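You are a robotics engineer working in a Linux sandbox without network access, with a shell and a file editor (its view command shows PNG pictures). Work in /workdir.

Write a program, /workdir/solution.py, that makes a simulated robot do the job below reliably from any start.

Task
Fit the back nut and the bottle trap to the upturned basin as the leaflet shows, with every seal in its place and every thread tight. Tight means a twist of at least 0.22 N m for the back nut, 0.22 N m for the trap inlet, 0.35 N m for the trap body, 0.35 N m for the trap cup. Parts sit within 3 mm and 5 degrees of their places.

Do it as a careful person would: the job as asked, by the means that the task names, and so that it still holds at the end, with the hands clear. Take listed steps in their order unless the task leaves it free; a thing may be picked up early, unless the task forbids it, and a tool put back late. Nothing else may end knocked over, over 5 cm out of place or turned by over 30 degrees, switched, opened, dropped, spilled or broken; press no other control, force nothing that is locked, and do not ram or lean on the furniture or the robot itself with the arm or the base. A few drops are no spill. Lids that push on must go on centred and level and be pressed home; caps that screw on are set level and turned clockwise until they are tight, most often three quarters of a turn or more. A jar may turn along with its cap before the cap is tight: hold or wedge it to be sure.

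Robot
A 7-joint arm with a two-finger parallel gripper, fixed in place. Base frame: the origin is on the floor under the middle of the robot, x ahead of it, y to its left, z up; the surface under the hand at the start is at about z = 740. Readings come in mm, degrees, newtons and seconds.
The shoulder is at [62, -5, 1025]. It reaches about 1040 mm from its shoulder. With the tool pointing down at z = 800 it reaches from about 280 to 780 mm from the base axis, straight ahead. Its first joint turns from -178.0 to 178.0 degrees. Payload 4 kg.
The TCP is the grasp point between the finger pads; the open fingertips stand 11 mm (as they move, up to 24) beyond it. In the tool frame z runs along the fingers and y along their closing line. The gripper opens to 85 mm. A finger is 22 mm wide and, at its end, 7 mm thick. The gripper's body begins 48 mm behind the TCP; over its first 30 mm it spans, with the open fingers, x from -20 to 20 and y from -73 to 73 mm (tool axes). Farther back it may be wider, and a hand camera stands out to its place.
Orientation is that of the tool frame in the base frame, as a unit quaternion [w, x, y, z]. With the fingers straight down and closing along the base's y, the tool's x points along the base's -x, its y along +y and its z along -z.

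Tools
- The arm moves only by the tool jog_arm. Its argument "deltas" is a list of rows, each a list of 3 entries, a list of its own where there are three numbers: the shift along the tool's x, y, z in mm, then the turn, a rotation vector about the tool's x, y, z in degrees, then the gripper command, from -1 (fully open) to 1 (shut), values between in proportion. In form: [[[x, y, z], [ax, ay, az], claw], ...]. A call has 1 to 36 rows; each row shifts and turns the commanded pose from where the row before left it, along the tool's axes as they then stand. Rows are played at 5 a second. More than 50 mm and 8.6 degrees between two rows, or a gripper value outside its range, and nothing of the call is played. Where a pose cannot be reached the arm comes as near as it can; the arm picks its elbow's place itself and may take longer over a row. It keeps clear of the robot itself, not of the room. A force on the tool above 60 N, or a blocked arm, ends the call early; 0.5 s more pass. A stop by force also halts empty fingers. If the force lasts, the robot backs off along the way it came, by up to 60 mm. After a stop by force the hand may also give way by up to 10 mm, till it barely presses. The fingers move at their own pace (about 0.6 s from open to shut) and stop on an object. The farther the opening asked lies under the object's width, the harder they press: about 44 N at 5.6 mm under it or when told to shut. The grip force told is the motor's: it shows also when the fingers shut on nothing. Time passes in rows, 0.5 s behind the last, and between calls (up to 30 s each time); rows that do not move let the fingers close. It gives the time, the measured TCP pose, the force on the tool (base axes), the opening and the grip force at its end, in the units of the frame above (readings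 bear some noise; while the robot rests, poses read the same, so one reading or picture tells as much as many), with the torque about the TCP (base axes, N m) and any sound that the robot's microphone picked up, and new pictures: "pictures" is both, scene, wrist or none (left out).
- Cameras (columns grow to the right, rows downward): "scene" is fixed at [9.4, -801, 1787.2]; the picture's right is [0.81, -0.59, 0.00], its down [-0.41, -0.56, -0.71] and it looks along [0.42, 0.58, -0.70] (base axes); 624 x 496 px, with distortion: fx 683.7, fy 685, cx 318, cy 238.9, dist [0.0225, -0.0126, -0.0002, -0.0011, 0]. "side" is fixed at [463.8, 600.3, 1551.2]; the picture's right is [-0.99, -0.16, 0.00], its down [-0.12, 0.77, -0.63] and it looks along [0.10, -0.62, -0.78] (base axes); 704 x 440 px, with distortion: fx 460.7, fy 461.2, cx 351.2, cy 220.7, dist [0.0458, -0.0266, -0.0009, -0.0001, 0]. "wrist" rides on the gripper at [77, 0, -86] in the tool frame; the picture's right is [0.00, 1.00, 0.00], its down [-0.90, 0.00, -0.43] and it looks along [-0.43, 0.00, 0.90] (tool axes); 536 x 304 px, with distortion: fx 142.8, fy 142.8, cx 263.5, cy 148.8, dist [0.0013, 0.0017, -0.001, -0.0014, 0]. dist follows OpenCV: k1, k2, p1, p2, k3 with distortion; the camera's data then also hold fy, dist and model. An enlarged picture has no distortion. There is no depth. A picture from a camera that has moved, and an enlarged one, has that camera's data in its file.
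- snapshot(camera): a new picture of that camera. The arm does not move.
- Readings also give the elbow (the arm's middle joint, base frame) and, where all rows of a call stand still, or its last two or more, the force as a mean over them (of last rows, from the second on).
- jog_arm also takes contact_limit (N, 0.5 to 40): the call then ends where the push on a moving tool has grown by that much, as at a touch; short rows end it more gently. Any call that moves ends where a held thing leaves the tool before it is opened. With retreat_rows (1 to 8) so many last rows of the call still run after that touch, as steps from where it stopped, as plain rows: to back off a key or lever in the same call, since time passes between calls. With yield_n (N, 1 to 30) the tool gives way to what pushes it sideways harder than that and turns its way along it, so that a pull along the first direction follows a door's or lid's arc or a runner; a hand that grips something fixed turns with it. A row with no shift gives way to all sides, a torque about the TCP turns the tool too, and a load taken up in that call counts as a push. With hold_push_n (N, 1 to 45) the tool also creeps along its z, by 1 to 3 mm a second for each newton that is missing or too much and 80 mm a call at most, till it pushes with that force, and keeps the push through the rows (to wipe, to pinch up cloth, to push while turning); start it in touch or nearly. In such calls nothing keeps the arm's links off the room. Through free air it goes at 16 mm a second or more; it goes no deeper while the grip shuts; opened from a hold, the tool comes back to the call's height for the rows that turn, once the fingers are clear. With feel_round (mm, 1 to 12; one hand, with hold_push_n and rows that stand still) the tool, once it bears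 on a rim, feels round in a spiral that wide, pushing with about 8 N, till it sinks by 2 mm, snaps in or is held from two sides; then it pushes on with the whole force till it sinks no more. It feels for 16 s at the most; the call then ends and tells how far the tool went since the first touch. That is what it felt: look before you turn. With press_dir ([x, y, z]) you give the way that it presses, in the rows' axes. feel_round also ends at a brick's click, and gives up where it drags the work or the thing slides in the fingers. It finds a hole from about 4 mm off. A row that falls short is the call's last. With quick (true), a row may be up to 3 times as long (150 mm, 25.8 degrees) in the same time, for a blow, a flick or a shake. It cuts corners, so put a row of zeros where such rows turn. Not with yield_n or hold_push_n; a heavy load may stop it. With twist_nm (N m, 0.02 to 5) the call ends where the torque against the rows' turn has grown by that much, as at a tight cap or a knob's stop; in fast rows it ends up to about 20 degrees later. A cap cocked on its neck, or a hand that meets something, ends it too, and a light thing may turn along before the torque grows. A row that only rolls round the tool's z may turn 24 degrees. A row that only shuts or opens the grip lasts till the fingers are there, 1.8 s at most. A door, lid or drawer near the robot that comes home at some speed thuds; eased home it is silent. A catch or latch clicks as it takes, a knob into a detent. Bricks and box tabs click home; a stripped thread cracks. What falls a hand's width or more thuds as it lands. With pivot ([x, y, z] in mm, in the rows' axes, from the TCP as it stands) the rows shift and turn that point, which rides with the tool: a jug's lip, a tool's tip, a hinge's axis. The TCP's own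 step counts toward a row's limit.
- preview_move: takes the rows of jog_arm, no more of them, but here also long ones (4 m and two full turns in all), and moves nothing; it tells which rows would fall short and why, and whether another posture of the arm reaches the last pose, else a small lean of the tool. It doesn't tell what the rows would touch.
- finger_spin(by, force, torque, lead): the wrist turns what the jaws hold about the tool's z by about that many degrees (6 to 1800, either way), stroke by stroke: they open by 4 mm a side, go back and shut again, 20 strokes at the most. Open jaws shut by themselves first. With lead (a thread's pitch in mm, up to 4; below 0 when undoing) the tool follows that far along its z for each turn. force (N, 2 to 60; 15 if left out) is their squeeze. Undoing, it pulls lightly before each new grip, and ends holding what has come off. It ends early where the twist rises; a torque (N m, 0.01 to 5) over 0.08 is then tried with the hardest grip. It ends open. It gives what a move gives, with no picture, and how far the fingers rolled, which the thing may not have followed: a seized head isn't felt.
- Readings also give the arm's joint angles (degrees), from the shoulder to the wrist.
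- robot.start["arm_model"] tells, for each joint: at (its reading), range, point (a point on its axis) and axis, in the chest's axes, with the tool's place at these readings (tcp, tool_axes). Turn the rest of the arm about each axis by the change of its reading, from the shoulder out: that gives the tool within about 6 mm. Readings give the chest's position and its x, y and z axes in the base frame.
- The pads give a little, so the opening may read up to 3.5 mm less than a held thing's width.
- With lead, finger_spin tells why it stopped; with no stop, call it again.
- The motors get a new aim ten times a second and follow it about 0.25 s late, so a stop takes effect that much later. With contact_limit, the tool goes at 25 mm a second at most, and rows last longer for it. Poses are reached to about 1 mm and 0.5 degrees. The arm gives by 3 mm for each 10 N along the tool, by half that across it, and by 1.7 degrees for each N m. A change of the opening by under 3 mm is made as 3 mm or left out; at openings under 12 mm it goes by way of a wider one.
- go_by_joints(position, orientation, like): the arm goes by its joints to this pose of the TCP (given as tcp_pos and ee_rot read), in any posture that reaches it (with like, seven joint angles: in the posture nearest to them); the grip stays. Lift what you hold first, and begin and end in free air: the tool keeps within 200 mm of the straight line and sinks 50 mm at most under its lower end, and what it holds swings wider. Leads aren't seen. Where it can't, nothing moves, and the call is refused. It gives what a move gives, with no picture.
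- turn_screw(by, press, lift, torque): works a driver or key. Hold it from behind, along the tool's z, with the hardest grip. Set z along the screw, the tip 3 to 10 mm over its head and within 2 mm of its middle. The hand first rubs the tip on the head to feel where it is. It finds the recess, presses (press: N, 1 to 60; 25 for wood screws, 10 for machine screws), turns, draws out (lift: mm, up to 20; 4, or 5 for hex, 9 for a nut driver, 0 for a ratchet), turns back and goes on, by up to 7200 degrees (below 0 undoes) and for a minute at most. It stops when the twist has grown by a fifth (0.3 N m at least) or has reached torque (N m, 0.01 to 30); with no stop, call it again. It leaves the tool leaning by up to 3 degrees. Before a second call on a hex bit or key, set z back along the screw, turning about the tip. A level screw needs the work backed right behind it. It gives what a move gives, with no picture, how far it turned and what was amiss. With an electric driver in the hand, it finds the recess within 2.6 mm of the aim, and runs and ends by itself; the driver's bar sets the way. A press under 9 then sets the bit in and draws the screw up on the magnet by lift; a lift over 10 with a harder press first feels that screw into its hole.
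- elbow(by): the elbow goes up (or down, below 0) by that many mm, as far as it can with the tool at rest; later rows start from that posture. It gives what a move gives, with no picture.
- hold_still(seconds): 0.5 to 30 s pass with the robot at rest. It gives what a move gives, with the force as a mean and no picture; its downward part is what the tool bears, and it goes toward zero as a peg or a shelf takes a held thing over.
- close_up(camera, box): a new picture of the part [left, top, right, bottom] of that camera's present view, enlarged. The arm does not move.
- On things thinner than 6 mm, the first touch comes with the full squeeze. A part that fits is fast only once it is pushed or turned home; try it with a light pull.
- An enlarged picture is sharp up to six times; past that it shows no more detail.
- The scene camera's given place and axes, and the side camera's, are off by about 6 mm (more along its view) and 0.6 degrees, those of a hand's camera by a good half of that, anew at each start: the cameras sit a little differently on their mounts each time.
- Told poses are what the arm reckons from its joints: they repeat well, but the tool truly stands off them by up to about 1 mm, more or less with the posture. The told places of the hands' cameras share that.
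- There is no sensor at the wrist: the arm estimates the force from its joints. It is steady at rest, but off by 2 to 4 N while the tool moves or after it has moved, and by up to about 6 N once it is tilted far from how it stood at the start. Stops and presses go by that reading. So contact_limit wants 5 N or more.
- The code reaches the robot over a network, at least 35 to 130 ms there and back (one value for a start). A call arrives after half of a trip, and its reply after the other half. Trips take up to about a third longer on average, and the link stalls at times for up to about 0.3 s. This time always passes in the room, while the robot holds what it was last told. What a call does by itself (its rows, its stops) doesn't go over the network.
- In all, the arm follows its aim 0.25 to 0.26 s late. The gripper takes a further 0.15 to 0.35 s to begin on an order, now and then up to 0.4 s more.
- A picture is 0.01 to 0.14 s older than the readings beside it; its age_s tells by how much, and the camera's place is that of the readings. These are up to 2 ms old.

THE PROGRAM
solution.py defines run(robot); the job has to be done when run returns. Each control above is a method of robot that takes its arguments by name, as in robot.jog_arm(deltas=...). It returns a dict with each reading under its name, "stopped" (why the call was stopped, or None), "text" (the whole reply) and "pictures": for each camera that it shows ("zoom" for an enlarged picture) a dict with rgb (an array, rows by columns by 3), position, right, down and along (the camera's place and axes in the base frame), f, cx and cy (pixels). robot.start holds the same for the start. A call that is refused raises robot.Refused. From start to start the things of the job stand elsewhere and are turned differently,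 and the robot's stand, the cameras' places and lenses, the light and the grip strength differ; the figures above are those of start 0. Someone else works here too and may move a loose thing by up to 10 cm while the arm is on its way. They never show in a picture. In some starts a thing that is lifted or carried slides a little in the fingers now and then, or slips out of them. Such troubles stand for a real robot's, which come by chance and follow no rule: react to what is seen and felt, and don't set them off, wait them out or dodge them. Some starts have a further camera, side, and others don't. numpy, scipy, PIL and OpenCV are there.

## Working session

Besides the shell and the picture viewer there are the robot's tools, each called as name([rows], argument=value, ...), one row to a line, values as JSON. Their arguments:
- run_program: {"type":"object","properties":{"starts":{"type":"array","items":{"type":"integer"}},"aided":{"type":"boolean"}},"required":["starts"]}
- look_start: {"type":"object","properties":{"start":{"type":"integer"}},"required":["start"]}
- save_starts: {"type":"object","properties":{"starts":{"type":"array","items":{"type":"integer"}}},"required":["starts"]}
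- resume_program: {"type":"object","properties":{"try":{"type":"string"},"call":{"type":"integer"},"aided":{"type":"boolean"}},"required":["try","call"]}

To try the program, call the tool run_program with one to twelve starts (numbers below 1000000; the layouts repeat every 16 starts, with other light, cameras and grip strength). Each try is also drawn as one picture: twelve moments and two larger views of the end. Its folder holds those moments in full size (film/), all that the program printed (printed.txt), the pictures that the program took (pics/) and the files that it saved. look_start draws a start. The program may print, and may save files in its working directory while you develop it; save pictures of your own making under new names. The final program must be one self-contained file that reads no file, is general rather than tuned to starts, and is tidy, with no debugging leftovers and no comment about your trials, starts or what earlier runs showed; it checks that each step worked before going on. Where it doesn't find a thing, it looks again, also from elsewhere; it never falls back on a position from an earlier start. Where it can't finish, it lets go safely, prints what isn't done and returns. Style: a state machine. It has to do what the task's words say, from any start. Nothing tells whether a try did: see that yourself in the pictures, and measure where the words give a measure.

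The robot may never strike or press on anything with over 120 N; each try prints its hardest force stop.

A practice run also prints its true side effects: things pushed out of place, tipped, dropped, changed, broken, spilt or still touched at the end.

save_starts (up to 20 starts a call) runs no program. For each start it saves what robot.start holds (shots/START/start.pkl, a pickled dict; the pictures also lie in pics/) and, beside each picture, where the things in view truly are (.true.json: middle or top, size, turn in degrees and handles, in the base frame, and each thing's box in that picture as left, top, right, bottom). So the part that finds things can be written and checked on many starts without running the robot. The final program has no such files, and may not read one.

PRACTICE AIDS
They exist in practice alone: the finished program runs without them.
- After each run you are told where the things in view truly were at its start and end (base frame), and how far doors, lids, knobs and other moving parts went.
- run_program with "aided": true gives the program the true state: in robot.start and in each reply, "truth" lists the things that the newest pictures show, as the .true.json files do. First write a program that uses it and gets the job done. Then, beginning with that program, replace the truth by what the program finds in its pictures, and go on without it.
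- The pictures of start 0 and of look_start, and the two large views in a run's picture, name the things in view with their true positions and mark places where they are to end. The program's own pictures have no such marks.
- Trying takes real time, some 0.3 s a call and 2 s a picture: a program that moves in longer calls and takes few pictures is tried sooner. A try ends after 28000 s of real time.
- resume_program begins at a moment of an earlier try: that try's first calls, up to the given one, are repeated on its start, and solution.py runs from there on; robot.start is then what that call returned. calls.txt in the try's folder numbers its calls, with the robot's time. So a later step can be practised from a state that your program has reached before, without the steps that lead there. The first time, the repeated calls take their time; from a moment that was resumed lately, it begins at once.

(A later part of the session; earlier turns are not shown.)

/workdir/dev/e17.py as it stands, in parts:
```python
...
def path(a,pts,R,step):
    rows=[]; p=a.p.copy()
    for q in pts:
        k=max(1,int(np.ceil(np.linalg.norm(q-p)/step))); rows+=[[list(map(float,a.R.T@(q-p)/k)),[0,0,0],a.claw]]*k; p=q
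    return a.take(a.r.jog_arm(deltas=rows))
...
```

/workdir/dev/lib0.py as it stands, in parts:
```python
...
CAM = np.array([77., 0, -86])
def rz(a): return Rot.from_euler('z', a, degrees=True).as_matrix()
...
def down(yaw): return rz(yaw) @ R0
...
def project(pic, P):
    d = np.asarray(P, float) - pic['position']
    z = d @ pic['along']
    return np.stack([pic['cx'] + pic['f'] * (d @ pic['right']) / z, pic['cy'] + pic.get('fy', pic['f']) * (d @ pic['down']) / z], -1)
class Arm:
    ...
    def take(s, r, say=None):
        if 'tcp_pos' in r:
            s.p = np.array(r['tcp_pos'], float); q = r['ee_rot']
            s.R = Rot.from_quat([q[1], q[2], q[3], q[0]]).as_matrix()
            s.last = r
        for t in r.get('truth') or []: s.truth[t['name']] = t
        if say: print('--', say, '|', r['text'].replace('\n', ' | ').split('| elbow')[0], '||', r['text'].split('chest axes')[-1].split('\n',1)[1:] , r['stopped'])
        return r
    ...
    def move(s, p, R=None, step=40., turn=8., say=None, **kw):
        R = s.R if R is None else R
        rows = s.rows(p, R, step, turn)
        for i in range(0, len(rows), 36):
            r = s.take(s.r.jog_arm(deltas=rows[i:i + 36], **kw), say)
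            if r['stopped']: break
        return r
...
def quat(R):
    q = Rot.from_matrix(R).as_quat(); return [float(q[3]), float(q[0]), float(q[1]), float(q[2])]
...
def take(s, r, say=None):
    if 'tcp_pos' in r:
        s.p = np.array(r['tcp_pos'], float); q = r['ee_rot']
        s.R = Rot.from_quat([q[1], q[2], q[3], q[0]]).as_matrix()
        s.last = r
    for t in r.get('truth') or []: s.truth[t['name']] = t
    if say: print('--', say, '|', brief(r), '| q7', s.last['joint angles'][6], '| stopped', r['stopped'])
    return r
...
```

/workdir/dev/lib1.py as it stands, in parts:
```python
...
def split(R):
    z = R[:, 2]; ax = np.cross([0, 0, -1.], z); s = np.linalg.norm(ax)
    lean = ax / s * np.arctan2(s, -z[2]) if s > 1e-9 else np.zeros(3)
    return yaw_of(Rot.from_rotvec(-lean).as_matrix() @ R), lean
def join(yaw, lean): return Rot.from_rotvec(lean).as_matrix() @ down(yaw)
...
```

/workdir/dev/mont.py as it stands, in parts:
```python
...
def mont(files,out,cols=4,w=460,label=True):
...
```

```bash
cd /workdir; python3 - <<'E'
import pickle,glob
seen=set()
for f in sorted(glob.glob('runs/*/*.pkl')):
    try: z=pickle.load(open(f,'rb'))
    except Exception as e: continue
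    if 'rgb' in z:
        k=(z['rgb'].shape,round(z['f'],-2))
        if k not in seen and len(seen)<25: seen.add(k); print(f,z['rgb'].shape,z['f'],z['cx'],z['cy'],[k for k in z if k not in('rgb','p','R','truth','f','cx','cy','position','right','down','along')])
E
ls runs | tr '\n' ' '; ls runs/021_start3 | tr '\n' ' '; cat dev/t3.py; cat dev/mont.py
```

```text
runs/003_start0/back_nut_obl.pkl (306, 536, 3) 445.7 263.0 102.2 ['age_s']
runs/003_start0/back_nut_scene.pkl (497, 624, 3) 7566.8 616.3 451.6 ['age_s']
runs/003_start0/back_nut_side.pkl (442, 704, 3) 4163.9 741.9 -381.5 ['age_s']
runs/003_start0/blue_seal_scene.pkl (497, 624, 3) 7082.4 984.7 -73.2 ['age_s']
runs/003_start0/dip_tube_obl.pkl (306, 536, 3) 501.9 267.6 132.9 ['age_s']
runs/003_start0/dip_tube_scene.pkl (497, 624, 3) 6549.8 239.9 -479.2 ['age_s']
runs/003_start0/dip_tube_side.pkl (442, 704, 3) 4741.2 60.9 581.9 ['age_s']
runs/003_start0/green_seal_scene.pkl (497, 624, 3) 7918.0 323.4 969.2 ['age_s']
runs/003_start0/green_seal_side.pkl (442, 704, 3) 3851.4 1327.3 -501.4 ['age_s']
runs/003_start0/green_seal_top.pkl (306, 536, 3) 741.1 462.0 139.1 ['age_s']
runs/003_start0/red_seal_side.pkl (442, 704, 3) 3547.7 644.8 -968.2 ['age_s']
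runs/003_start0/stub_scene.pkl (497, 624, 3) 4861.8 -22.5 396.3 ['age_s']
runs/003_start0/stub_side.pkl (442, 704, 3) 3046.3 713.0 492.4 ['age_s']
runs/003_start0/thick_black_washer_side.pkl (442, 704, 3) 3788.8 562.9 -617.8 ['age_s']
runs/003_start0/trap_body_scene.pkl (497, 624, 3) 6091.7 -596.4 -943.2 ['age_s']
runs/003_start0/trap_body_side.pkl (442, 704, 3) 5256.2 183.6 1268.6 ['age_s']
runs/003_start0/trap_cup_scene.pkl (497, 624, 3) 6202.4 53.4 -770.6 ['age_s']
runs/003_start0/trap_cup_side.pkl (442, 704, 3) 4980.6 -72.6 848.0 ['age_s']
runs/003_start0/trap_inlet_scene.pkl (497, 624, 3) 5984.8 -1218.0 -978.1 ['age_s']
runs/003_start0/trap_inlet_side.pkl (442, 704, 3) 5700.0 545.7 1632.9 ['age_s']
runs/003_start0/white_washer_scene.pkl (497, 624, 3) 8106.2 968.8 1086.6 ['age_s']
runs/003_start0/white_washer_side.pkl (442, 704, 3) 3602.6 1034.1 -912.4 ['age_s']
runs/003_start0/white_washer_top.pkl (306, 536, 3) 608.4 263.6 326.7 ['age_s']
runs/004_start3/cal12.pkl (306, 536, 3) 876.8 261.7 433.8 ['age_s']
runs/006_start3/black_4.pkl (497, 624, 3) 5576.9 389.8 505.9 ['age_s']
002_start7 003_start0 004_start3 005_start3 006_start3 007_start3 008_start3 009_start3 010_start3 011_start3 012_start3 013_start3 014_start0 014_start12 015_start0 016_start0 017_start3 018_start3 019_start11 019_start3 019_start7 020_start10 020_start13 020_start2 020_start4 021_start3 022_start3 023_start3 024_start0 024_start10 024_start13 024_start15 025_start0 025_start10 025_start12 025_start13 body0.pkl body0.png body1.pkl body1.png body2.pkl body2.png calls.txt cup0.pkl cup0.png cup1.pkl cup1.png film film.png pics printed.txt solution.py tube0.pkl tube0.png tube1.pkl tube1.png import sys,pickle,glob,numpy as np,cv2
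from scipy.optimize import least_squares
from scipy.spatial.transform import Rotation as Rot
from scipy.ndimage import map_coordinates
np.set_printoptions(precision=2,suppress=True,linewidth=170)
V=[pickle.load(open(f,'rb')) for f in sorted(glob.glob(sys.argv[1]+'/cal*.pkl'))]
for v in V:
    g=cv2.GaussianBlur(v['rgb'][...,0].astype(np.float32),(0,0),.8)
    m=cv2.morphologyEx((g<38).astype(np.uint8),cv2.MORPH_OPEN,np.ones((5,5)))
    cs,_=cv2.findContours(m,cv2.RETR_EXTERNAL,cv2.CHAIN_APPROX_NONE)
    cs=[c for c in cs if c[:,0,0].min()>0 and c[:,0,0].max()<535]
    c=max(cs,key=cv2.contourArea)[:,0].astype(float)
    (cx,cy),(A,B),an=cv2.fitEllipse(c.astype(np.float32))
    t=np.linspace(0,2*np.pi,90,endpoint=False);an=np.radians(an);M=np.array([[np.cos(an),-np.sin(an)],[np.sin(an),np.cos(an)]])
    P=(M@np.array([A/2*np.cos(t),B/2*np.sin(t)])).T+[cx,cy];N=(M@np.array([B*np.cos(t),A*np.sin(t)])).T;N/=np.linalg.norm(N,axis=1)[:,None]
    s=np.arange(-4,4.01,.1);Q=P[:,None]+s[None,:,None]*N[:,None]
    pr=map_coordinates(g,[Q[...,1],Q[...,0]],order=3);d=np.gradient(pr,axis=1)
    E=P+s[d.argmax(1)][:,None]*N
    v['d']=np.c_[(E[:,0]-v['cx'])/v['f'],(E[:,1]-v['cy'])/v['f'],np.ones(len(E))]
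    v['C']=np.c_[v['right'],v['down'],v['along']]
    #print(v['R'].T@(v['position']-v['p']),Rot.from_matrix(v['R'].T@v['C']).as_rotvec(degrees=True),v['f'])
def res(x,V,each=False):
    o=[]
    for v in V:
        C=v['C']@Rot.from_rotvec(x[3:6],degrees=True).as_matrix();p=v['position']+v['R']@x[:3]
        d=v['d']@C.T;X=p+d*((x[8]-p[2])/d[:,2])[:,None]
        r=np.hypot(*(X[:,:2]-x[6:8]).T)-x[9]
        if each:
            u=X[:,:2]-x[6:8];u/=np.linalg.norm(u,axis=1)[:,None];k=np.linalg.lstsq(np.c_[u,np.ones(len(u))],r,rcond=None)[0]
            print(k,(r-np.c_[u,np.ones(len(u))]@k).std().round(3))
        o.append(r)
    return np.concatenate(o)
s=least_squares(res,[0,0,0,0,0,0,617,-60,850,15],args=(V,));print(s.x);res(s.x,V,True)
for sub in ([0,3,4,7,8,11,12],[1,2,5,6,9,10,17],[2,3,6,7,10,11,13,16],range(12)):
    print(least_squares(res,s.x,args=([V[i] for i in sub],)).x)
import sys,cv2,numpy as np,os
def mont(files,out,cols=4,w=460,label=True):
    ims=[]
    for f in files:
        i=cv2.imread(f) if isinstance(f,str) else f
        i=cv2.resize(i,(w,int(i.shape[0]*w/i.shape[1])),interpolation=cv2.INTER_AREA if w<i.shape[1] else cv2.INTER_CUBIC)
        if label and isinstance(f,str): cv2.putText(i,os.path.basename(f)[:-4],(3,14),0,.5,(0,255,255),1)
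        ims.append(i)
    rows=[]
    for k in range(0,len(ims),cols):
        r=ims[k:k+cols];h=max(i.shape[0] for i in r)
        r=[cv2.copyMakeBorder(i,0,h-i.shape[0],0,0,0) for i in r]+[np.zeros((h,w,3),np.uint8)]*(cols-len(r))
        rows.append(np.hstack(r))
    cv2.imwrite(out,np.vstack(rows))
if __name__=='__main__':
    mont(sys.argv[3:],'/workdir/pics/v.png',int(sys.argv[1]),int(sys.argv[2]))
```

```bash
cd /workdir; cat > dev/e20.py <<'E'
Z=np.array([0,0,1.])
def pix(a,P):
    pic = dict(position=a.p + a.R @ CAM, right=a.R[:, 1], down=a.R @ [-.9027, 0, -.4304], along=a.R @ [-.4304, 0, .9027], f=a.r.start['pictures']['wrist']['f'], cx=a.r.start['pictures']['wrist']['cx'], cy=a.r.start['pictures']['wrist']['cy'])
    return pic
def zoombox(a,box,name,cam='wrist'):
    z=a.take(a.r.close_up(camera=cam,box=box))['pictures']['zoom']
    pickle.dump(dict(z,p=a.p,R=a.R,truth=dict(a.truth)),open(name+'.pkl','wb')); return z
def zoomat(a,P,rad,name):
    pic=pix(a,P); Q=P+rad*np.array([[1,0,0],[-1,0,0],[0,1,0],[0,-1,0],[0,0,.7],[0,0,-.7],[.7,.7,0],[.7,-.7,0],[-.7,.7,0],[-.7,-.7,0]]); uv=project(pic,Q)
    lo=np.maximum(uv.min(0),0); hi=np.minimum(uv.max(0),[536,304])
    return zoombox(a,[int(lo[0]),int(lo[1]),int(hi[0]),int(hi[1])],name)
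def run(robot):
    a=Arm(robot)
    a.take(robot.go_by_joints(position=[480,0,1100], orientation=quat(down(-90)), like=[0,25,0,75,0,80,90]))
    S=[]
    for k,(x,y,yaw) in enumerate([(520,290,-90),(620,20,-90),(580,-220,-90),(480,-420,-90)]):
        a.move([x,y,1100],down(yaw)); S.append(zoombox(a,[134,0,402,153],'sur%d'%k))
    xs,ys=np.meshgrid(np.arange(450,900,4.),np.arange(-300,150,4.)); G=np.stack([xs,ys,xs*0+795],-1); uv=project(S[1],G).astype(np.float32)
    im=cv2.remap(S[1]['rgb'],uv[...,0],uv[...,1],1).min(2).astype(np.float32); k=np.zeros((65,65),np.float32); cv2.circle(k,(32,32),25,1,-1); k2=np.zeros_like(k); cv2.circle(k2,(32,32),31,1,2)
    sc=cv2.filter2D(im,-1,k/k.sum()-k2/k2.sum()); i=np.unravel_index(sc.argmax(),sc.shape); B=G[i].copy(); B[2]=855; print('basin',B)
    pic=robot.start['pictures']['scene']; uv=project(pic,np.array([B+[dx,dy,dz] for dx,dz in((180,-115),(330,150)) for dy in(-220,220)])); lo=np.maximum(uv.min(0),0); hi=np.minimum(uv.max(0),pic['rgb'].shape[1::-1])
    zoombox(a,[int(lo[0]),int(lo[1]),int(hi[0]),int(hi[1])],'leaf_scene','scene')
    a.move([B[0]-80,B[1],1020],down(-25)); zoomat(a,B+[250,0,10],200,'leaf_wrist')
    a.move([B[0],B[1]+77,1000],down(-90)); zoomat(a,B-[0,0,60],175,'basin')
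    for k,(yaw,off,z,lean) in enumerate([(-90,[0,0],900,[0,0,0]),(-90,[-70,0],960,[0,0,0]),(-150,[0,-30],900,[0,0,0]),(150,[-30,-40],930,[0,0,0]),(90,[0,0],900,[0,0,0]),(90,[30,0],900,[0,-.35,0]),(90,[0,30],900,[.35,0,0])]):
        R=join(yaw,np.array(lean,float)); C=np.array([B[0]+off[0],B[1]+off[1],z+86]); a.move([a.p[0],a.p[1],max(a.p[2],930)]); a.move(C-R@CAM,R); zoomat(a,B,35,'cal%d'%k)
    a.move([B[0]-60,B[1],1030],down(-90))
    for n in ['thick black washer','red seal','white washer','green seal','back nut','blue seal','dip tube','trap cup','trap body','trap inlet']:
        if n not in a.truth: print('missing',n); continue
        c=np.array(a.truth[n]['centre']); az=np.degrees(np.arctan2(c[1],c[0])); e=rz(az)[:,0]; t=rz(az)[:,1]; r=np.hypot(c[0],c[1])
        side=1 if c[1]>B[1] else -1
        for k,(dr,dt) in enumerate([(0,0),(-110,0),(0,110*side)]):
            R=down(az-90*side); C=e*min(r+dr,735)+t*dt+Z*1000; 
            if C[0]>B[0]+110 and abs(C[1]-B[1])<330: C[0]=B[0]+110
            a.move(C-R@CAM,R); zoomat(a,c,60,n.split()[-1 if n.split()[-1] not in('seal','washer') else -2]+str(k))
E
cat dev/lib0.py dev/lib1.py dev/e20.py > solution.py
```

```text
(no output)
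```

run_program(starts=[0,1], aided=true)

```text
start 0: the program ran to its end; ended at 105 s after 96 calls; force stops 0; side effects: none; picture: runs/027_start0/film.png
truly, at the start (base frame, mm): thick black washer middle [571.0, 219.0, 764.0], turned -92.0 degrees; white washer middle [664.0, 316.0, 762.0], turned -92.0 degrees; blue seal middle [475.0, 61.0, 745.0], turned 49.0 degrees; red seal middle [574.0, 319.0, 762.0], turned -92.0 degrees; dip tube middle [512.0, -140.0, 770.0], turned 90.0 degrees; green seal middle [751.0, 213.0, 762.0], turned -92.0 degrees; back nut middle [623.0, 139.0, 747.0], turned 149.0 degrees; trap inlet middle [668.0, -427.0, 763.0], turned -65.0 degrees; trap body middle [571.0, -342.0, 767.0], turned 109.0 degrees; trap cup middle [496.0, -227.0, 764.0], turned -95.0 degrees
truly, at the end (base frame, mm): thick black washer middle [571.0, 219.0, 764.0], turned -92.0 degrees; white washer middle [664.0, 316.0, 762.0], turned -92.0 degrees; blue seal middle [475.0, 61.0, 745.0], turned 49.0 degrees; red seal middle [574.0, 319.0, 762.0], turned -92.0 degrees; dip tube middle [512.0, -140.0, 770.0], turned 90.0 degrees; green seal middle [751.0, 213.0, 762.0], turned -92.0 degrees; back nut middle [623.0, 139.0, 747.0], turned 149.0 degrees; trap inlet middle [668.0, -427.0, 763.0], turned -65.0 degrees; trap body middle [571.0, -342.0, 767.0], turned 109.0 degrees; trap cup middle [496.0, -227.0, 764.0], turned -95.0 degrees
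basin [706. -40. 855.]

start 1: the program ran to its end; ended at 124 s after 96 calls; force stops 0; side effects: none; picture: runs/027_start1/film.png
truly, at the start (base frame, mm): thick black washer middle [532.0, 165.0, 764.0], turned -84.0 degrees; white washer middle [612.0, 274.0, 762.0], turned -84.0 degrees; blue seal middle [720.0, 38.0, 745.0], turned 150.0 degrees; red seal middle [522.0, 265.0, 762.0], turned -84.0 degrees; dip tube middle [453.0, -228.0, 770.0], turned 159.0 degrees; green seal middle [711.0, 184.0, 762.0], turned -84.0 degrees; back nut middle [416.0, 210.0, 747.0], turned -3.0 degrees; trap inlet middle [701.0, -365.0, 763.0], turned -91.0 degrees; trap body middle [510.0, -432.0, 767.0], turned -160.0 degrees; trap cup middle [738.0, -524.0, 764.0], turned -106.0 degrees
truly, at the end (base frame, mm): thick black washer middle [532.0, 165.0, 764.0], turned -84.0 degrees; white washer middle [612.0, 274.0, 762.0], turned -84.0 degrees; blue seal middle [720.0, 38.0, 745.0], turned 150.0 degrees; red seal middle [522.0, 265.0, 762.0], turned -84.0 degrees; dip tube middle [453.0, -228.0, 770.0], turned 159.0 degrees; green seal middle [711.0, 184.0, 762.0], turned -84.0 degrees; back nut middle [416.0, 210.0, 747.0], turned -3.0 degrees; trap inlet middle [701.0, -365.0, 763.0], turned -91.0 degrees; trap body middle [510.0, -432.0, 767.0], turned -160.0 degrees; trap cup middle [738.0, -524.0, 764.0], turned -106.0 degrees; leaflet middle [881.0, -119.0, 873.0], turned -84.0 degrees
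basin [614. -60. 855.]
```

```bash
cd /workdir; cat > dev/pk.py <<'E'
import sys,pickle,cv2,os
sys.path.insert(0,'/workdir/dev')
from mont import mont
ims=[]
for f in sys.argv[3:]:
    i=pickle.load(open(f,'rb'))['rgb'][:,:,::-1].copy(); cv2.putText(i,f.split('start')[-1][:-4],(3,14),0,.5,(0,255,255),1); ims.append(i)
mont(ims,'/workdir/pics/v.png',int(sys.argv[1]),int(sys.argv[2]))
E
python3 dev/pk.py 3 536 runs/027_start1/{sur0,sur1,sur2,sur3,leaf_wrist,basin,cal0,cal1,cal5}.pkl
```

```text
(no output)
```

View /workdir/pics/v.png

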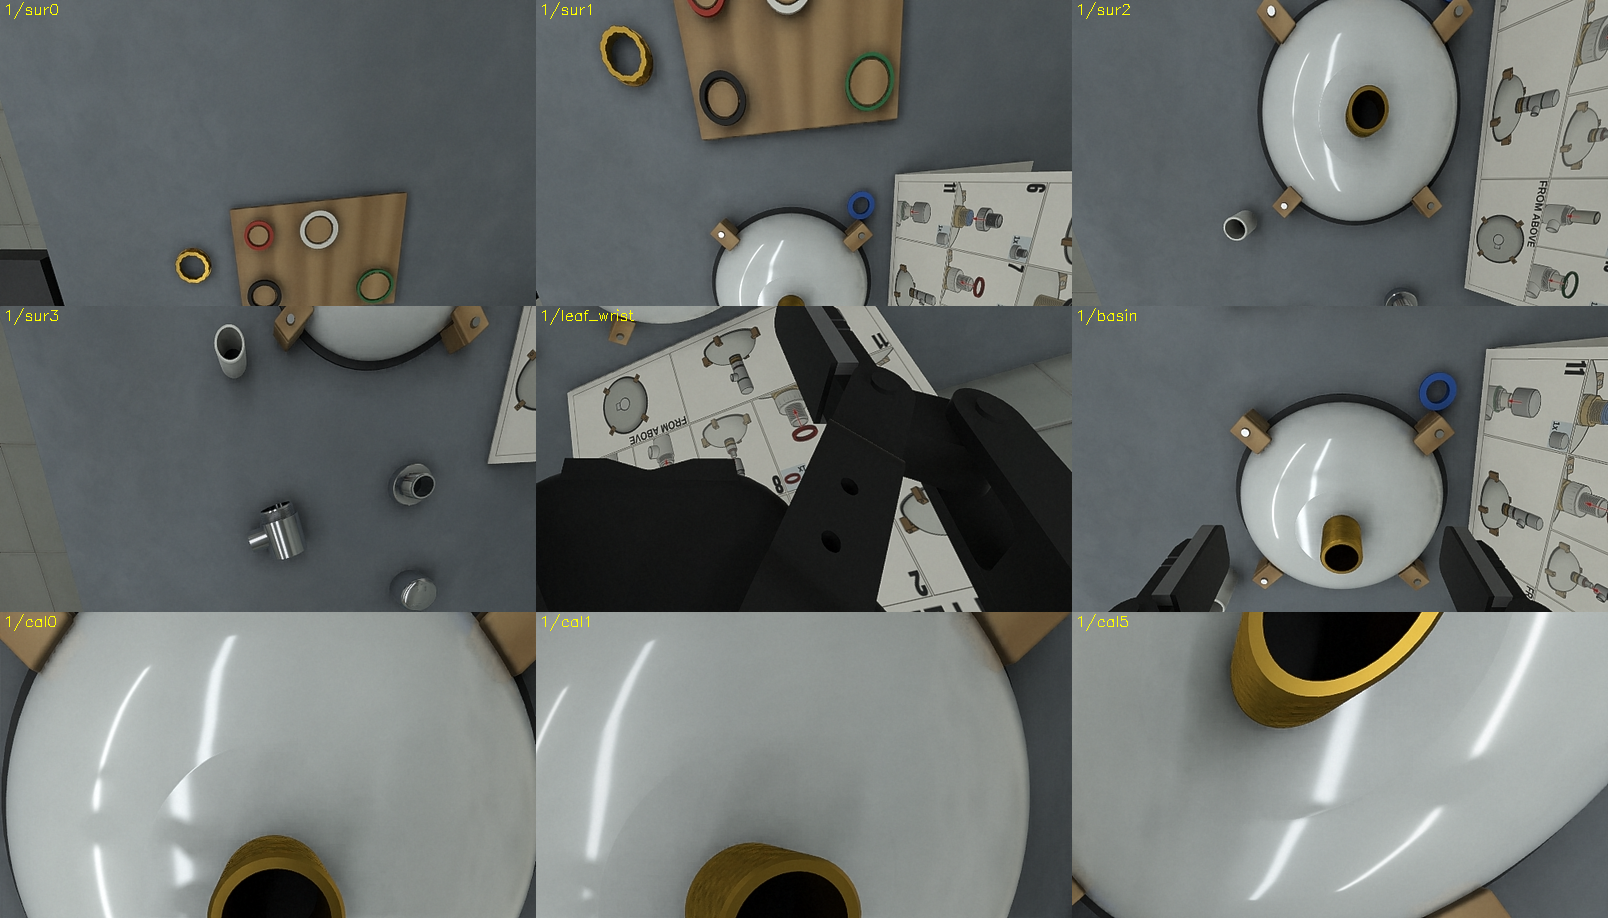

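```bash
cd /workdir; python3 - <<'E'
s=open('dev/e20.py').read()
s=s.replace("""    for k,(x,y,yaw) in enumerate([(520,290,-90),(620,20,-90),(580,-220,-90),(480,-420,-90)]):
        a.move([x,y,1100],down(yaw)); S.append(zoombox(a,[134,0,402,153],'sur%d'%k))
""","""    for k,az in enumerate([38,16,-6,-26,-44]):
        R=down(az-90); C=rz(az)[:,0]*630+Z*1186
        a.move(C-R@CAM,R); S.append(zoombox(a,[134,0,402,153],'sur%d'%k))
""").replace('S[1]','S[2]')
s=s.replace("i=np.unravel_index(sc.argmax(),sc.shape); B=G[i].copy(); B[2]=855; print('basin',B)","""i=np.unravel_index(sc.argmax(),sc.shape); B=G[i].copy(); B[2]=855
    xs,ys=np.meshgrid(np.arange(-60,60,1.),np.arange(-60,60,1.)); G=B+np.stack([xs,ys,xs*0],-1); uv=project(S[2],G).astype(np.float32)
    im=cv2.blur(cv2.remap(S[2]['rgb'],uv[...,0],uv[...,1],1).max(2).astype(np.float32),(25,25)); B=G[np.unravel_index(im.argmin(),im.shape)]; print('basin',B)""")
s=s.replace("a.move([B[0]-80,B[1],1020],down(-25)); zoomat(a,B+[250,0,10],200,'leaf_wrist')","a.move([B[0]+20,B[1]-150,1080],down(-90)); zoomat(a,B+[210,-140,-60],80,'leaf_wrist')")
s=s.replace("B[1]+77,1000","B[1]-77,1000")
open('dev/e20.py','w').write(s)
E
cat dev/lib0.py dev/lib1.py dev/e20.py > solution.py
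```

```text
(no output)
```

run_program(starts=[0,1,2,3,4,5,6,7], aided=true)

```text
start 0: the program ran to its end; ended at 99 s after 98 calls; force stops 0; side effects: none; picture: runs/028_start0/film.png
truly, at the start (base frame, mm): thick black washer middle [571.0, 219.0, 764.0], turned -92.0 degrees; white washer middle [664.0, 316.0, 762.0], turned -92.0 degrees; blue seal middle [475.0, 61.0, 745.0], turned 49.0 degrees; red seal middle [574.0, 319.0, 762.0], turned -92.0 degrees; dip tube middle [512.0, -140.0, 770.0], turned 90.0 degrees; green seal middle [751.0, 213.0, 762.0], turned -92.0 degrees; back nut middle [623.0, 139.0, 747.0], turned 149.0 degrees; trap inlet middle [668.0, -427.0, 763.0], turned -65.0 degrees; trap body middle [571.0, -342.0, 767.0], turned 109.0 degrees; trap cup middle [496.0, -227.0, 764.0], turned -95.0 degrees
truly, at the end (base frame, mm): thick black washer middle [571.0, 219.0, 764.0], turned -92.0 degrees; white washer middle [664.0, 316.0, 762.0], turned -92.0 degrees; blue seal middle [475.0, 61.0, 745.0], turned 49.0 degrees; red seal middle [574.0, 319.0, 762.0], turned -92.0 degrees; dip tube middle [512.0, -140.0, 770.0], turned 90.0 degrees; green seal middle [751.0, 213.0, 762.0], turned -92.0 degrees; back nut middle [623.0, 139.0, 747.0], turned 149.0 degrees; trap inlet middle [668.0, -427.0, 763.0], turned -65.0 degrees; trap body middle [571.0, -342.0, 767.0], turned 109.0 degrees; trap cup middle [496.0, -227.0, 764.0], turned -95.0 degrees
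basin [712. -51. 855.]

start 1: the program ran to its end; ended at 117 s after 98 calls; force stops 0; side effects: none; picture: runs/028_start1/film.png
truly, at the start (base frame, mm): thick black washer middle [532.0, 165.0, 764.0], turned -84.0 degrees; white washer middle [612.0, 274.0, 762.0], turned -84.0 degrees; blue seal middle [720.0, 38.0, 745.0], turned 150.0 degrees; red seal middle [522.0, 265.0, 762.0], turned -84.0 degrees; dip tube middle [453.0, -228.0, 770.0], turned 159.0 degrees; green seal middle [711.0, 184.0, 762.0], turned -84.0 degrees; back nut middle [416.0, 210.0, 747.0], turned -3.0 degrees; trap inlet middle [701.0, -365.0, 763.0], turned -91.0 degrees; trap body middle [510.0, -432.0, 767.0], turned -160.0 degrees; trap cup middle [738.0, -524.0, 764.0], turned -106.0 degrees
truly, at the end (base frame, mm): thick black washer middle [532.0, 165.0, 764.0], turned -84.0 degrees; white washer middle [612.0, 274.0, 762.0], turned -84.0 degrees; blue seal middle [720.0, 38.0, 745.0], turned 150.0 degrees; red seal middle [522.0, 265.0, 762.0], turned -84.0 degrees; dip tube middle [453.0, -228.0, 770.0], turned 159.0 degrees; green seal middle [711.0, 184.0, 762.0], turned -84.0 degrees; back nut middle [416.0, 210.0, 747.0], turned -3.0 degrees; trap inlet middle [701.0, -365.0, 763.0], turned -91.0 degrees; trap body middle [510.0, -432.0, 767.0], turned -160.0 degrees; trap cup middle [738.0, -524.0, 764.0], turned -106.0 degrees; leaflet middle [881.0, -119.0, 873.0], turned -84.0 degrees
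basin [617. -97. 855.]

start 2: the program ran to its end; ended at 99 s after 98 calls; force stops 0; side effects: none; picture: runs/028_start2/film.png
truly, at the start (base frame, mm): thick black washer middle [429.0, 154.0, 764.0], turned -97.0 degrees; white washer middle [531.0, 243.0, 762.0], turned -97.0 degrees; blue seal middle [702.0, 109.0, 745.0], turned -62.0 degrees; red seal middle [441.0, 254.0, 762.0], turned -97.0 degrees; dip tube middle [575.0, -218.0, 770.0], turned 67.0 degrees; green seal middle [608.0, 133.0, 762.0], turned -97.0 degrees; back nut middle [680.0, 203.0, 754.0], turned 10.0 degrees; trap inlet middle [711.0, -253.0, 763.0], turned 134.0 degrees; trap body middle [581.0, -336.0, 767.0], turned -171.0 degrees; trap cup middle [494.0, -214.0, 764.0], turned -104.0 degrees; seal board middle [525.0, 193.0, 751.0], turned -97.0 degrees
truly, at the end (base frame, mm): thick black washer middle [429.0, 154.0, 764.0], turned -97.0 degrees; white washer middle [531.0, 243.0, 762.0], turned -97.0 degrees; blue seal middle [702.0, 109.0, 745.0], turned -62.0 degrees; red seal middle [441.0, 254.0, 762.0], turned -97.0 degrees; dip tube middle [575.0, -218.0, 770.0], turned 67.0 degrees; green seal middle [608.0, 133.0, 762.0], turned -97.0 degrees; back nut middle [680.0, 203.0, 754.0], turned 10.0 degrees; trap inlet middle [711.0, -253.0, 763.0], turned 134.0 degrees; trap body middle [581.0, -336.0, 767.0], turned -171.0 degrees; trap cup middle [494.0, -214.0, 764.0], turned -104.0 degrees; leaflet middle [904.0, -68.0, 873.0], turned -95.0 degrees
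basin [617. -49. 855.]

start 3: the program ran to its end; ended at 104 s after 98 calls; force stops 0; side effects: none; picture: runs/028_start3/film.png
truly, at the start (base frame, mm): thick black washer middle [518.0, 160.0, 764.0], turned -71.0 degrees; white washer middle [570.0, 284.0, 762.0], turned -71.0 degrees; blue seal middle [765.0, 62.0, 745.0], turned -83.0 degrees; red seal middle [485.0, 255.0, 762.0], turned -71.0 degrees; dip tube middle [698.0, -261.0, 770.0], turned -155.0 degrees; green seal middle [688.0, 220.0, 762.0], turned -71.0 degrees; back nut middle [645.0, 334.0, 759.0], turned -150.0 degrees; trap inlet middle [365.0, -53.0, 763.0], turned 72.0 degrees; trap body middle [468.0, -341.0, 767.0], turned 173.0 degrees; trap cup middle [409.0, -225.0, 764.0], turned 34.0 degrees; seal board middle [586.0, 237.0, 751.0], turned -71.0 degrees
truly, at the end (base frame, mm): thick black washer middle [518.0, 160.0, 764.0], turned -71.0 degrees; white washer middle [570.0, 284.0, 762.0], turned -71.0 degrees; blue seal middle [765.0, 62.0, 745.0], turned -83.0 degrees; red seal middle [485.0, 255.0, 762.0], turned -71.0 degrees; dip tube middle [698.0, -261.0, 770.0], turned -155.0 degrees; green seal middle [688.0, 220.0, 762.0], turned -71.0 degrees; back nut middle [645.0, 334.0, 759.0], turned -150.0 degrees; trap inlet middle [365.0, -53.0, 763.0], turned 72.0 degrees; trap body middle [468.0, -341.0, 767.0], turned 173.0 degrees; trap cup middle [409.0, -225.0, 764.0], turned 34.0 degrees; seal board middle [586.0, 237.0, 751.0], turned -71.0 degrees
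basin [618. -53. 855.]

start 4: the program ran to its end; ended at 118 s after 98 calls; force stops 0; side effects: none; picture: runs/028_start4/film.png
truly, at the start (base frame, mm): thick black washer middle [492.0, 147.0, 764.0], turned -100.0 degrees; white washer middle [597.0, 230.0, 762.0], turned -100.0 degrees; blue seal middle [678.0, 33.0, 745.0], turned 85.0 degrees; red seal middle [509.0, 246.0, 762.0], turned -100.0 degrees; dip tube middle [419.0, -333.0, 770.0], turned -128.0 degrees; green seal middle [669.0, 117.0, 762.0], turned -100.0 degrees; back nut middle [724.0, 262.0, 755.0], turned 134.0 degrees; trap inlet middle [449.0, -252.0, 763.0], turned -152.0 degrees; trap body middle [517.0, -445.0, 767.0], turned -163.0 degrees; trap cup middle [613.0, -337.0, 764.0], turned 76.0 degrees
truly, at the end (base frame, mm): thick black washer middle [492.0, 147.0, 764.0], turned -100.0 degrees; white washer middle [597.0, 230.0, 762.0], turned -100.0 degrees; blue seal middle [678.0, 33.0, 745.0], turned 85.0 degrees; red seal middle [509.0, 246.0, 762.0], turned -100.0 degrees; dip tube middle [419.0, -333.0, 770.0], turned -128.0 degrees; green seal middle [669.0, 117.0, 762.0], turned -100.0 degrees; back nut middle [724.0, 262.0, 755.0], turned 134.0 degrees; trap inlet middle [449.0, -252.0, 763.0], turned -152.0 degrees; trap body middle [517.0, -445.0, 767.0], turned -163.0 degrees; trap cup middle [613.0, -337.0, 764.0], turned 76.0 degrees
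basin [ 620. -150.  855.]

start 5: the program ran to its end; ended at 109 s after 98 calls; force stops 0; side effects: none; picture: runs/028_start5/film.png
truly, at the start (base frame, mm): thick black washer middle [549.0, 108.0, 764.0], turned -79.0 degrees; white washer middle [619.0, 223.0, 762.0], turned -79.0 degrees; blue seal middle [407.0, -152.0, 745.0], turned 56.0 degrees; red seal middle [530.0, 206.0, 762.0], turned -79.0 degrees; dip tube middle [495.0, -434.0, 770.0], turned -2.0 degrees; green seal middle [726.0, 142.0, 762.0], turned -79.0 degrees; back nut middle [624.0, 140.0, 759.0], turned 64.0 degrees; trap inlet middle [616.0, -578.0, 763.0], turned -140.0 degrees; trap body middle [506.0, -336.0, 767.0], turned -70.0 degrees; trap cup middle [687.0, -339.0, 764.0], turned 147.0 degrees
truly, at the end (base frame, mm): thick black washer middle [549.0, 108.0, 764.0], turned -79.0 degrees; white washer middle [619.0, 223.0, 762.0], turned -79.0 degrees; blue seal middle [407.0, -152.0, 745.0], turned 56.0 degrees; red seal middle [530.0, 206.0, 762.0], turned -79.0 degrees; dip tube middle [495.0, -434.0, 770.0], turned -2.0 degrees; green seal middle [726.0, 142.0, 762.0], turned -79.0 degrees; back nut middle [624.0, 140.0, 759.0], turned 64.0 degrees; trap inlet middle [616.0, -578.0, 763.0], turned -140.0 degrees; trap body middle [506.0, -336.0, 767.0], turned -70.0 degrees; trap cup middle [687.0, -339.0, 764.0], turned 147.0 degrees
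basin [ 621. -147.  855.]

start 6: the program ran to its end; ended at 106 s after 98 calls; force stops 0; side effects: none; picture: runs/028_start6/film.png
truly, at the start (base frame, mm): thick black washer middle [533.0, 189.0, 764.0], turned -83.0 degrees; white washer middle [610.0, 300.0, 762.0], turned -83.0 degrees; blue seal middle [659.0, 114.0, 745.0], turned 171.0 degrees; red seal middle [521.0, 288.0, 762.0], turned -83.0 degrees; dip tube middle [672.0, -233.0, 770.0], turned -178.0 degrees; green seal middle [712.0, 212.0, 762.0], turned -83.0 degrees; back nut middle [587.0, 108.0, 747.0], turned 179.0 degrees; trap inlet middle [617.0, -505.0, 763.0], turned -179.0 degrees; trap body middle [528.0, -372.0, 767.0], turned -171.0 degrees; trap cup middle [904.0, -280.0, 764.0], turned -36.0 degrees; seal board middle [616.0, 250.0, 751.0], turned -83.0 degrees
truly, at the end (base frame, mm): thick black washer middle [533.0, 189.0, 764.0], turned -83.0 degrees; white washer middle [610.0, 300.0, 762.0], turned -83.0 degrees; blue seal middle [659.0, 114.0, 745.0], turned 171.0 degrees; red seal middle [521.0, 288.0, 762.0], turned -83.0 degrees; dip tube middle [672.0, -233.0, 770.0], turned -178.0 degrees; green seal middle [712.0, 212.0, 762.0], turned -83.0 degrees; back nut middle [587.0, 108.0, 747.0], turned 179.0 degrees; trap inlet middle [617.0, -505.0, 763.0], turned -179.0 degrees; trap body middle [528.0, -372.0, 767.0], turned -171.0 degrees; trap cup middle [904.0, -280.0, 764.0], turned -36.0 degrees
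basin [719. -50. 855.]

start 7: the program ran to its end; ended at 112 s after 98 calls; force stops 0; side effects: none; picture: runs/028_start7/film.png
truly, at the start (base frame, mm): thick black washer middle [522.0, 51.0, 764.0], turned -92.0 degrees; white washer middle [616.0, 148.0, 762.0], turned -92.0 degrees; blue seal middle [405.0, -72.0, 745.0], turned -76.0 degrees; red seal middle [526.0, 151.0, 762.0], turned -92.0 degrees; dip tube middle [531.0, -320.0, 770.0], turned -102.0 degrees; green seal middle [702.0, 45.0, 762.0], turned -92.0 degrees; back nut middle [492.0, 271.0, 747.0], turned 67.0 degrees; trap inlet middle [460.0, -274.0, 763.0], turned 105.0 degrees; trap body middle [691.0, -422.0, 767.0], turned 104.0 degrees; trap cup middle [507.0, -439.0, 764.0], turned -137.0 degrees; seal board middle [614.0, 98.0, 751.0], turned -92.0 degrees
truly, at the end (base frame, mm): thick black washer middle [522.0, 51.0, 764.0], turned -92.0 degrees; white washer middle [616.0, 148.0, 762.0], turned -92.0 degrees; blue seal middle [405.0, -72.0, 745.0], turned -76.0 degrees; red seal middle [526.0, 151.0, 762.0], turned -92.0 degrees; dip tube middle [531.0, -320.0, 770.0], turned -102.0 degrees; green seal middle [702.0, 45.0, 762.0], turned -92.0 degrees; back nut middle [492.0, 271.0, 747.0], turned 67.0 degrees; trap inlet middle [460.0, -274.0, 763.0], turned 105.0 degrees; trap body middle [691.0, -422.0, 767.0], turned 104.0 degrees; trap cup middle [507.0, -439.0, 764.0], turned -137.0 degrees
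basin [ 617. -150.  855.]
```

run_program(starts=[8,9,10,11,12,13,14,15], aided=true)

```text
start 8: the program ran to its end; ended at 115 s after 98 calls; force stops 0; side effects: none; picture: runs/029_start8/film.png
truly, at the start (base frame, mm): thick black washer middle [511.0, 161.0, 764.0], turned -79.0 degrees; white washer middle [580.0, 276.0, 762.0], turned -79.0 degrees; blue seal middle [479.0, 73.0, 745.0], turned -32.0 degrees; red seal middle [492.0, 259.0, 762.0], turned -79.0 degrees; dip tube middle [674.0, -319.0, 770.0], turned -59.0 degrees; green seal middle [688.0, 195.0, 762.0], turned -79.0 degrees; back nut middle [613.0, 420.0, 747.0], turned 38.0 degrees; trap inlet middle [622.0, -230.0, 763.0], turned 82.0 degrees; trap body middle [541.0, -322.0, 767.0], turned 86.0 degrees; trap cup middle [752.0, -390.0, 764.0], turned 84.0 degrees
truly, at the end (base frame, mm): thick black washer middle [511.0, 161.0, 764.0], turned -79.0 degrees; white washer middle [580.0, 276.0, 762.0], turned -79.0 degrees; blue seal middle [479.0, 73.0, 745.0], turned -32.0 degrees; red seal middle [492.0, 259.0, 762.0], turned -79.0 degrees; dip tube middle [674.0, -319.0, 770.0], turned -59.0 degrees; green seal middle [688.0, 195.0, 762.0], turned -79.0 degrees; back nut middle [613.0, 420.0, 747.0], turned 38.0 degrees; trap inlet middle [622.0, -230.0, 763.0], turned 82.0 degrees; trap body middle [541.0, -322.0, 767.0], turned 86.0 degrees; trap cup middle [752.0, -390.0, 764.0], turned 84.0 degrees; leaflet middle [907.0, -89.0, 873.0], turned -92.0 degrees
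basin [669.   4. 855.]

start 9: the program ran to its end; ended at 105 s after 98 calls; force stops 0; side effects: none; picture: runs/029_start9/film.png
truly, at the start (base frame, mm): thick black washer middle [496.0, 116.0, 764.0], turned -83.0 degrees; white washer middle [573.0, 227.0, 762.0], turned -83.0 degrees; blue seal middle [566.0, 75.0, 752.0], turned 24.0 degrees; red seal middle [484.0, 216.0, 762.0], turned -83.0 degrees; dip tube middle [698.0, -351.0, 770.0], turned -171.0 degrees; green seal middle [674.0, 138.0, 762.0], turned -83.0 degrees; back nut middle [714.0, 220.0, 757.0], turned 29.0 degrees; trap inlet middle [650.0, -280.0, 763.0], turned -140.0 degrees; trap body middle [496.0, -181.0, 767.0], turned 11.0 degrees; trap cup middle [641.0, -467.0, 764.0], turned -142.0 degrees; seal board middle [579.0, 177.0, 751.0], turned -83.0 degrees
truly, at the end (base frame, mm): thick black washer middle [496.0, 116.0, 764.0], turned -83.0 degrees; white washer middle [573.0, 227.0, 762.0], turned -83.0 degrees; blue seal middle [566.0, 75.0, 752.0], turned 24.0 degrees; red seal middle [484.0, 216.0, 762.0], turned -83.0 degrees; dip tube middle [698.0, -351.0, 770.0], turned -171.0 degrees; green seal middle [674.0, 138.0, 762.0], turned -83.0 degrees; back nut middle [714.0, 220.0, 757.0], turned 29.0 degrees; trap inlet middle [650.0, -280.0, 763.0], turned -140.0 degrees; trap body middle [496.0, -181.0, 767.0], turned 11.0 degrees; trap cup middle [641.0, -467.0, 764.0], turned -142.0 degrees; leaflet middle [969.0, -119.0, 873.0], turned -94.0 degrees
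basin [719. -98. 855.]

start 10: the program ran to its end; ended at 112 s after 98 calls; force stops 0; side effects: none; picture: runs/029_start10/film.png
truly, at the start (base frame, mm): thick black washer middle [449.0, 172.0, 764.0], turned -100.0 degrees; white washer middle [555.0, 255.0, 762.0], turned -100.0 degrees; blue seal middle [450.0, 12.0, 745.0], turned -148.0 degrees; red seal middle [466.0, 270.0, 762.0], turned -100.0 degrees; dip tube middle [668.0, -401.0, 770.0], turned 3.0 degrees; green seal middle [627.0, 142.0, 762.0], turned -100.0 degrees; back nut middle [708.0, 219.0, 754.0], turned 31.0 degrees; trap inlet middle [486.0, -385.0, 763.0], turned 157.0 degrees; trap body middle [671.0, -492.0, 767.0], turned -94.0 degrees; trap cup middle [601.0, -321.0, 764.0], turned 169.0 degrees
truly, at the end (base frame, mm): thick black washer middle [449.0, 172.0, 764.0], turned -100.0 degrees; white washer middle [555.0, 255.0, 762.0], turned -100.0 degrees; blue seal middle [450.0, 12.0, 745.0], turned -148.0 degrees; red seal middle [466.0, 270.0, 762.0], turned -100.0 degrees; dip tube middle [668.0, -401.0, 770.0], turned 3.0 degrees; green seal middle [627.0, 142.0, 762.0], turned -100.0 degrees; back nut middle [708.0, 219.0, 754.0], turned 31.0 degrees; trap inlet middle [486.0, -385.0, 763.0], turned 157.0 degrees; trap body middle [671.0, -492.0, 767.0], turned -94.0 degrees; trap cup middle [601.0, -321.0, 764.0], turned 169.0 degrees
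basin [ 616. -102.  855.]

start 11: the program ran to its end; ended at 117 s after 98 calls; force stops 0; side effects: none; picture: runs/029_start11/film.png
truly, at the start (base frame, mm): thick black washer middle [550.0, 119.0, 764.0], turned -95.0 degrees; white washer middle [648.0, 210.0, 762.0], turned -95.0 degrees; blue seal middle [412.0, 14.0, 745.0], turned -29.0 degrees; red seal middle [559.0, 218.0, 762.0], turned -95.0 degrees; dip tube middle [581.0, -334.0, 770.0], turned -115.0 degrees; green seal middle [729.0, 103.0, 762.0], turned -95.0 degrees; back nut middle [427.0, 178.0, 747.0], turned -154.0 degrees; trap inlet middle [490.0, -332.0, 763.0], turned -39.0 degrees; trap body middle [752.0, -414.0, 767.0], turned 168.0 degrees; trap cup middle [440.0, -64.0, 764.0], turned 2.0 degrees
truly, at the end (base frame, mm): thick black washer middle [550.0, 119.0, 764.0], turned -95.0 degrees; white washer middle [648.0, 210.0, 762.0], turned -95.0 degrees; blue seal middle [412.0, 14.0, 745.0], turned -29.0 degrees; red seal middle [559.0, 218.0, 762.0], turned -95.0 degrees; dip tube middle [581.0, -334.0, 770.0], turned -115.0 degrees; green seal middle [729.0, 103.0, 762.0], turned -95.0 degrees; back nut middle [427.0, 178.0, 747.0], turned -154.0 degrees; trap inlet middle [490.0, -332.0, 763.0], turned -39.0 degrees; trap body middle [752.0, -414.0, 767.0], turned 168.0 degrees; trap cup middle [440.0, -64.0, 764.0], turned 2.0 degrees
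basin [ 619. -154.  855.]

start 12: the program ran to its end; ended at 116 s after 98 calls; force stops 0; side effects: none; picture: runs/029_start12/film.png
truly, at the start (base frame, mm): thick black washer middle [492.0, 199.0, 764.0], turned -108.0 degrees; white washer middle [608.0, 268.0, 762.0], turned -108.0 degrees; blue seal middle [404.0, -18.0, 745.0], turned -128.0 degrees; red seal middle [522.0, 295.0, 762.0], turned -108.0 degrees; dip tube middle [653.0, -561.0, 770.0], turned -115.0 degrees; green seal middle [664.0, 145.0, 762.0], turned -108.0 degrees; back nut middle [627.0, 82.0, 747.0], turned 71.0 degrees; trap inlet middle [460.0, -247.0, 763.0], turned 158.0 degrees; trap body middle [710.0, -377.0, 767.0], turned -148.0 degrees; trap cup middle [609.0, -390.0, 764.0], turned 168.0 degrees
truly, at the end (base frame, mm): thick black washer middle [492.0, 199.0, 764.0], turned -108.0 degrees; white washer middle [608.0, 268.0, 762.0], turned -108.0 degrees; blue seal middle [404.0, -18.0, 745.0], turned -128.0 degrees; red seal middle [522.0, 295.0, 762.0], turned -108.0 degrees; dip tube middle [653.0, -561.0, 770.0], turned -115.0 degrees; green seal middle [664.0, 145.0, 762.0], turned -108.0 degrees; back nut middle [627.0, 82.0, 747.0], turned 71.0 degrees; trap inlet middle [460.0, -247.0, 763.0], turned 158.0 degrees; trap body middle [710.0, -377.0, 767.0], turned -148.0 degrees; trap cup middle [609.0, -390.0, 764.0], turned 168.0 degrees; leaflet middle [889.0, -211.0, 873.0], turned -86.0 degrees
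basin [617. -95. 855.]

start 13: the program ran to its end; ended at 108 s after 98 calls; force stops 0; side effects: none; picture: runs/029_start13/film.png
truly, at the start (base frame, mm): thick black washer middle [484.0, 77.0, 764.0], turned -86.0 degrees; white washer middle [566.0, 184.0, 762.0], turned -86.0 degrees; blue seal middle [490.0, 284.0, 745.0], turned 96.0 degrees; red seal middle [477.0, 177.0, 762.0], turned -86.0 degrees; dip tube middle [627.0, -290.0, 770.0], turned -141.0 degrees; green seal middle [664.0, 91.0, 762.0], turned -86.0 degrees; back nut middle [721.0, 324.0, 747.0], turned 135.0 degrees; trap inlet middle [491.0, -83.0, 763.0], turned -65.0 degrees; trap body middle [660.0, -375.0, 767.0], turned -179.0 degrees; trap cup middle [461.0, -174.0, 764.0], turned -178.0 degrees; seal board middle [570.0, 134.0, 751.0], turned -86.0 degrees
truly, at the end (base frame, mm): thick black washer middle [484.0, 77.0, 764.0], turned -86.0 degrees; white washer middle [566.0, 184.0, 762.0], turned -86.0 degrees; blue seal middle [490.0, 284.0, 745.0], turned 96.0 degrees; red seal middle [477.0, 177.0, 762.0], turned -86.0 degrees; dip tube middle [627.0, -290.0, 770.0], turned -141.0 degrees; green seal middle [664.0, 91.0, 762.0], turned -86.0 degrees; back nut middle [721.0, 324.0, 747.0], turned 135.0 degrees; trap inlet middle [491.0, -83.0, 763.0], turned -65.0 degrees; trap body middle [660.0, -375.0, 767.0], turned -179.0 degrees; trap cup middle [461.0, -174.0, 764.0], turned -178.0 degrees; seal board middle [570.0, 134.0, 751.0], turned -86.0 degrees
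basin [ 664. -102.  855.]

start 14: the program ran to its end; ended at 112 s after 98 calls; force stops 0; side effects: none; picture: runs/029_start14/film.png
truly, at the start (base frame, mm): thick black washer middle [557.0, 134.0, 764.0], turned -82.0 degrees; white washer middle [633.0, 245.0, 762.0], turned -82.0 degrees; blue seal middle [350.0, 174.0, 745.0], turned -127.0 degrees; red seal middle [544.0, 233.0, 762.0], turned -82.0 degrees; dip tube middle [362.0, -179.0, 770.0], turned 69.0 degrees; green seal middle [736.0, 159.0, 762.0], turned -82.0 degrees; back nut middle [744.0, 332.0, 747.0], turned -22.0 degrees; trap inlet middle [470.0, -407.0, 763.0], turned 1.0 degrees; trap body middle [670.0, -461.0, 767.0], turned 174.0 degrees; trap cup middle [679.0, -341.0, 764.0], turned -164.0 degrees
truly, at the end (base frame, mm): thick black washer middle [557.0, 134.0, 764.0], turned -82.0 degrees; white washer middle [633.0, 245.0, 762.0], turned -82.0 degrees; blue seal middle [350.0, 174.0, 745.0], turned -127.0 degrees; red seal middle [544.0, 233.0, 762.0], turned -82.0 degrees; dip tube middle [362.0, -179.0, 770.0], turned 69.0 degrees; green seal middle [736.0, 159.0, 762.0], turned -82.0 degrees; back nut middle [744.0, 332.0, 747.0], turned -22.0 degrees; trap inlet middle [470.0, -407.0, 763.0], turned 1.0 degrees; trap body middle [670.0, -461.0, 767.0], turned 174.0 degrees; trap cup middle [679.0, -341.0, 764.0], turned -164.0 degrees
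basin [615. -98. 855.]

start 15: the program ran to its end; ended at 110 s after 98 calls; force stops 0; side effects: none; picture: runs/029_start15/film.png
truly, at the start (base frame, mm): thick black washer middle [614.0, 200.0, 764.0], turned -88.0 degrees; white washer middle [701.0, 303.0, 762.0], turned -88.0 degrees; blue seal middle [529.0, 130.0, 745.0], turned -118.0 degrees; red seal middle [611.0, 300.0, 762.0], turned -88.0 degrees; dip tube middle [750.0, -193.0, 770.0], turned 76.0 degrees; green seal middle [794.0, 206.0, 762.0], turned -88.0 degrees; back nut middle [666.0, 411.0, 747.0], turned -74.0 degrees; trap inlet middle [658.0, -192.0, 763.0], turned 81.0 degrees; trap body middle [524.0, -140.0, 767.0], turned -18.0 degrees; trap cup middle [630.0, -313.0, 764.0], turned -94.0 degrees
truly, at the end (base frame, mm): thick black washer middle [614.0, 200.0, 764.0], turned -88.0 degrees; white washer middle [701.0, 303.0, 762.0], turned -88.0 degrees; blue seal middle [529.0, 130.0, 745.0], turned -118.0 degrees; red seal middle [611.0, 300.0, 762.0], turned -88.0 degrees; dip tube middle [750.0, -193.0, 770.0], turned 76.0 degrees; green seal middle [794.0, 206.0, 762.0], turned -88.0 degrees; back nut middle [666.0, 411.0, 747.0], turned -74.0 degrees; trap inlet middle [658.0, -192.0, 763.0], turned 81.0 degrees; trap body middle [524.0, -140.0, 767.0], turned -18.0 degrees; trap cup middle [630.0, -313.0, 764.0], turned -94.0 degrees; leaflet middle [971.0, 4.0, 873.0], turned -92.0 degrees
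basin [715.   0. 855.]
```

```bash
cd /workdir; python3 dev/pk.py 4 400 runs/028_start{0..7}/leaf_scene.pkl runs/029_start{8..15}/leaf_scene.pkl
```

```text
(no output)
```

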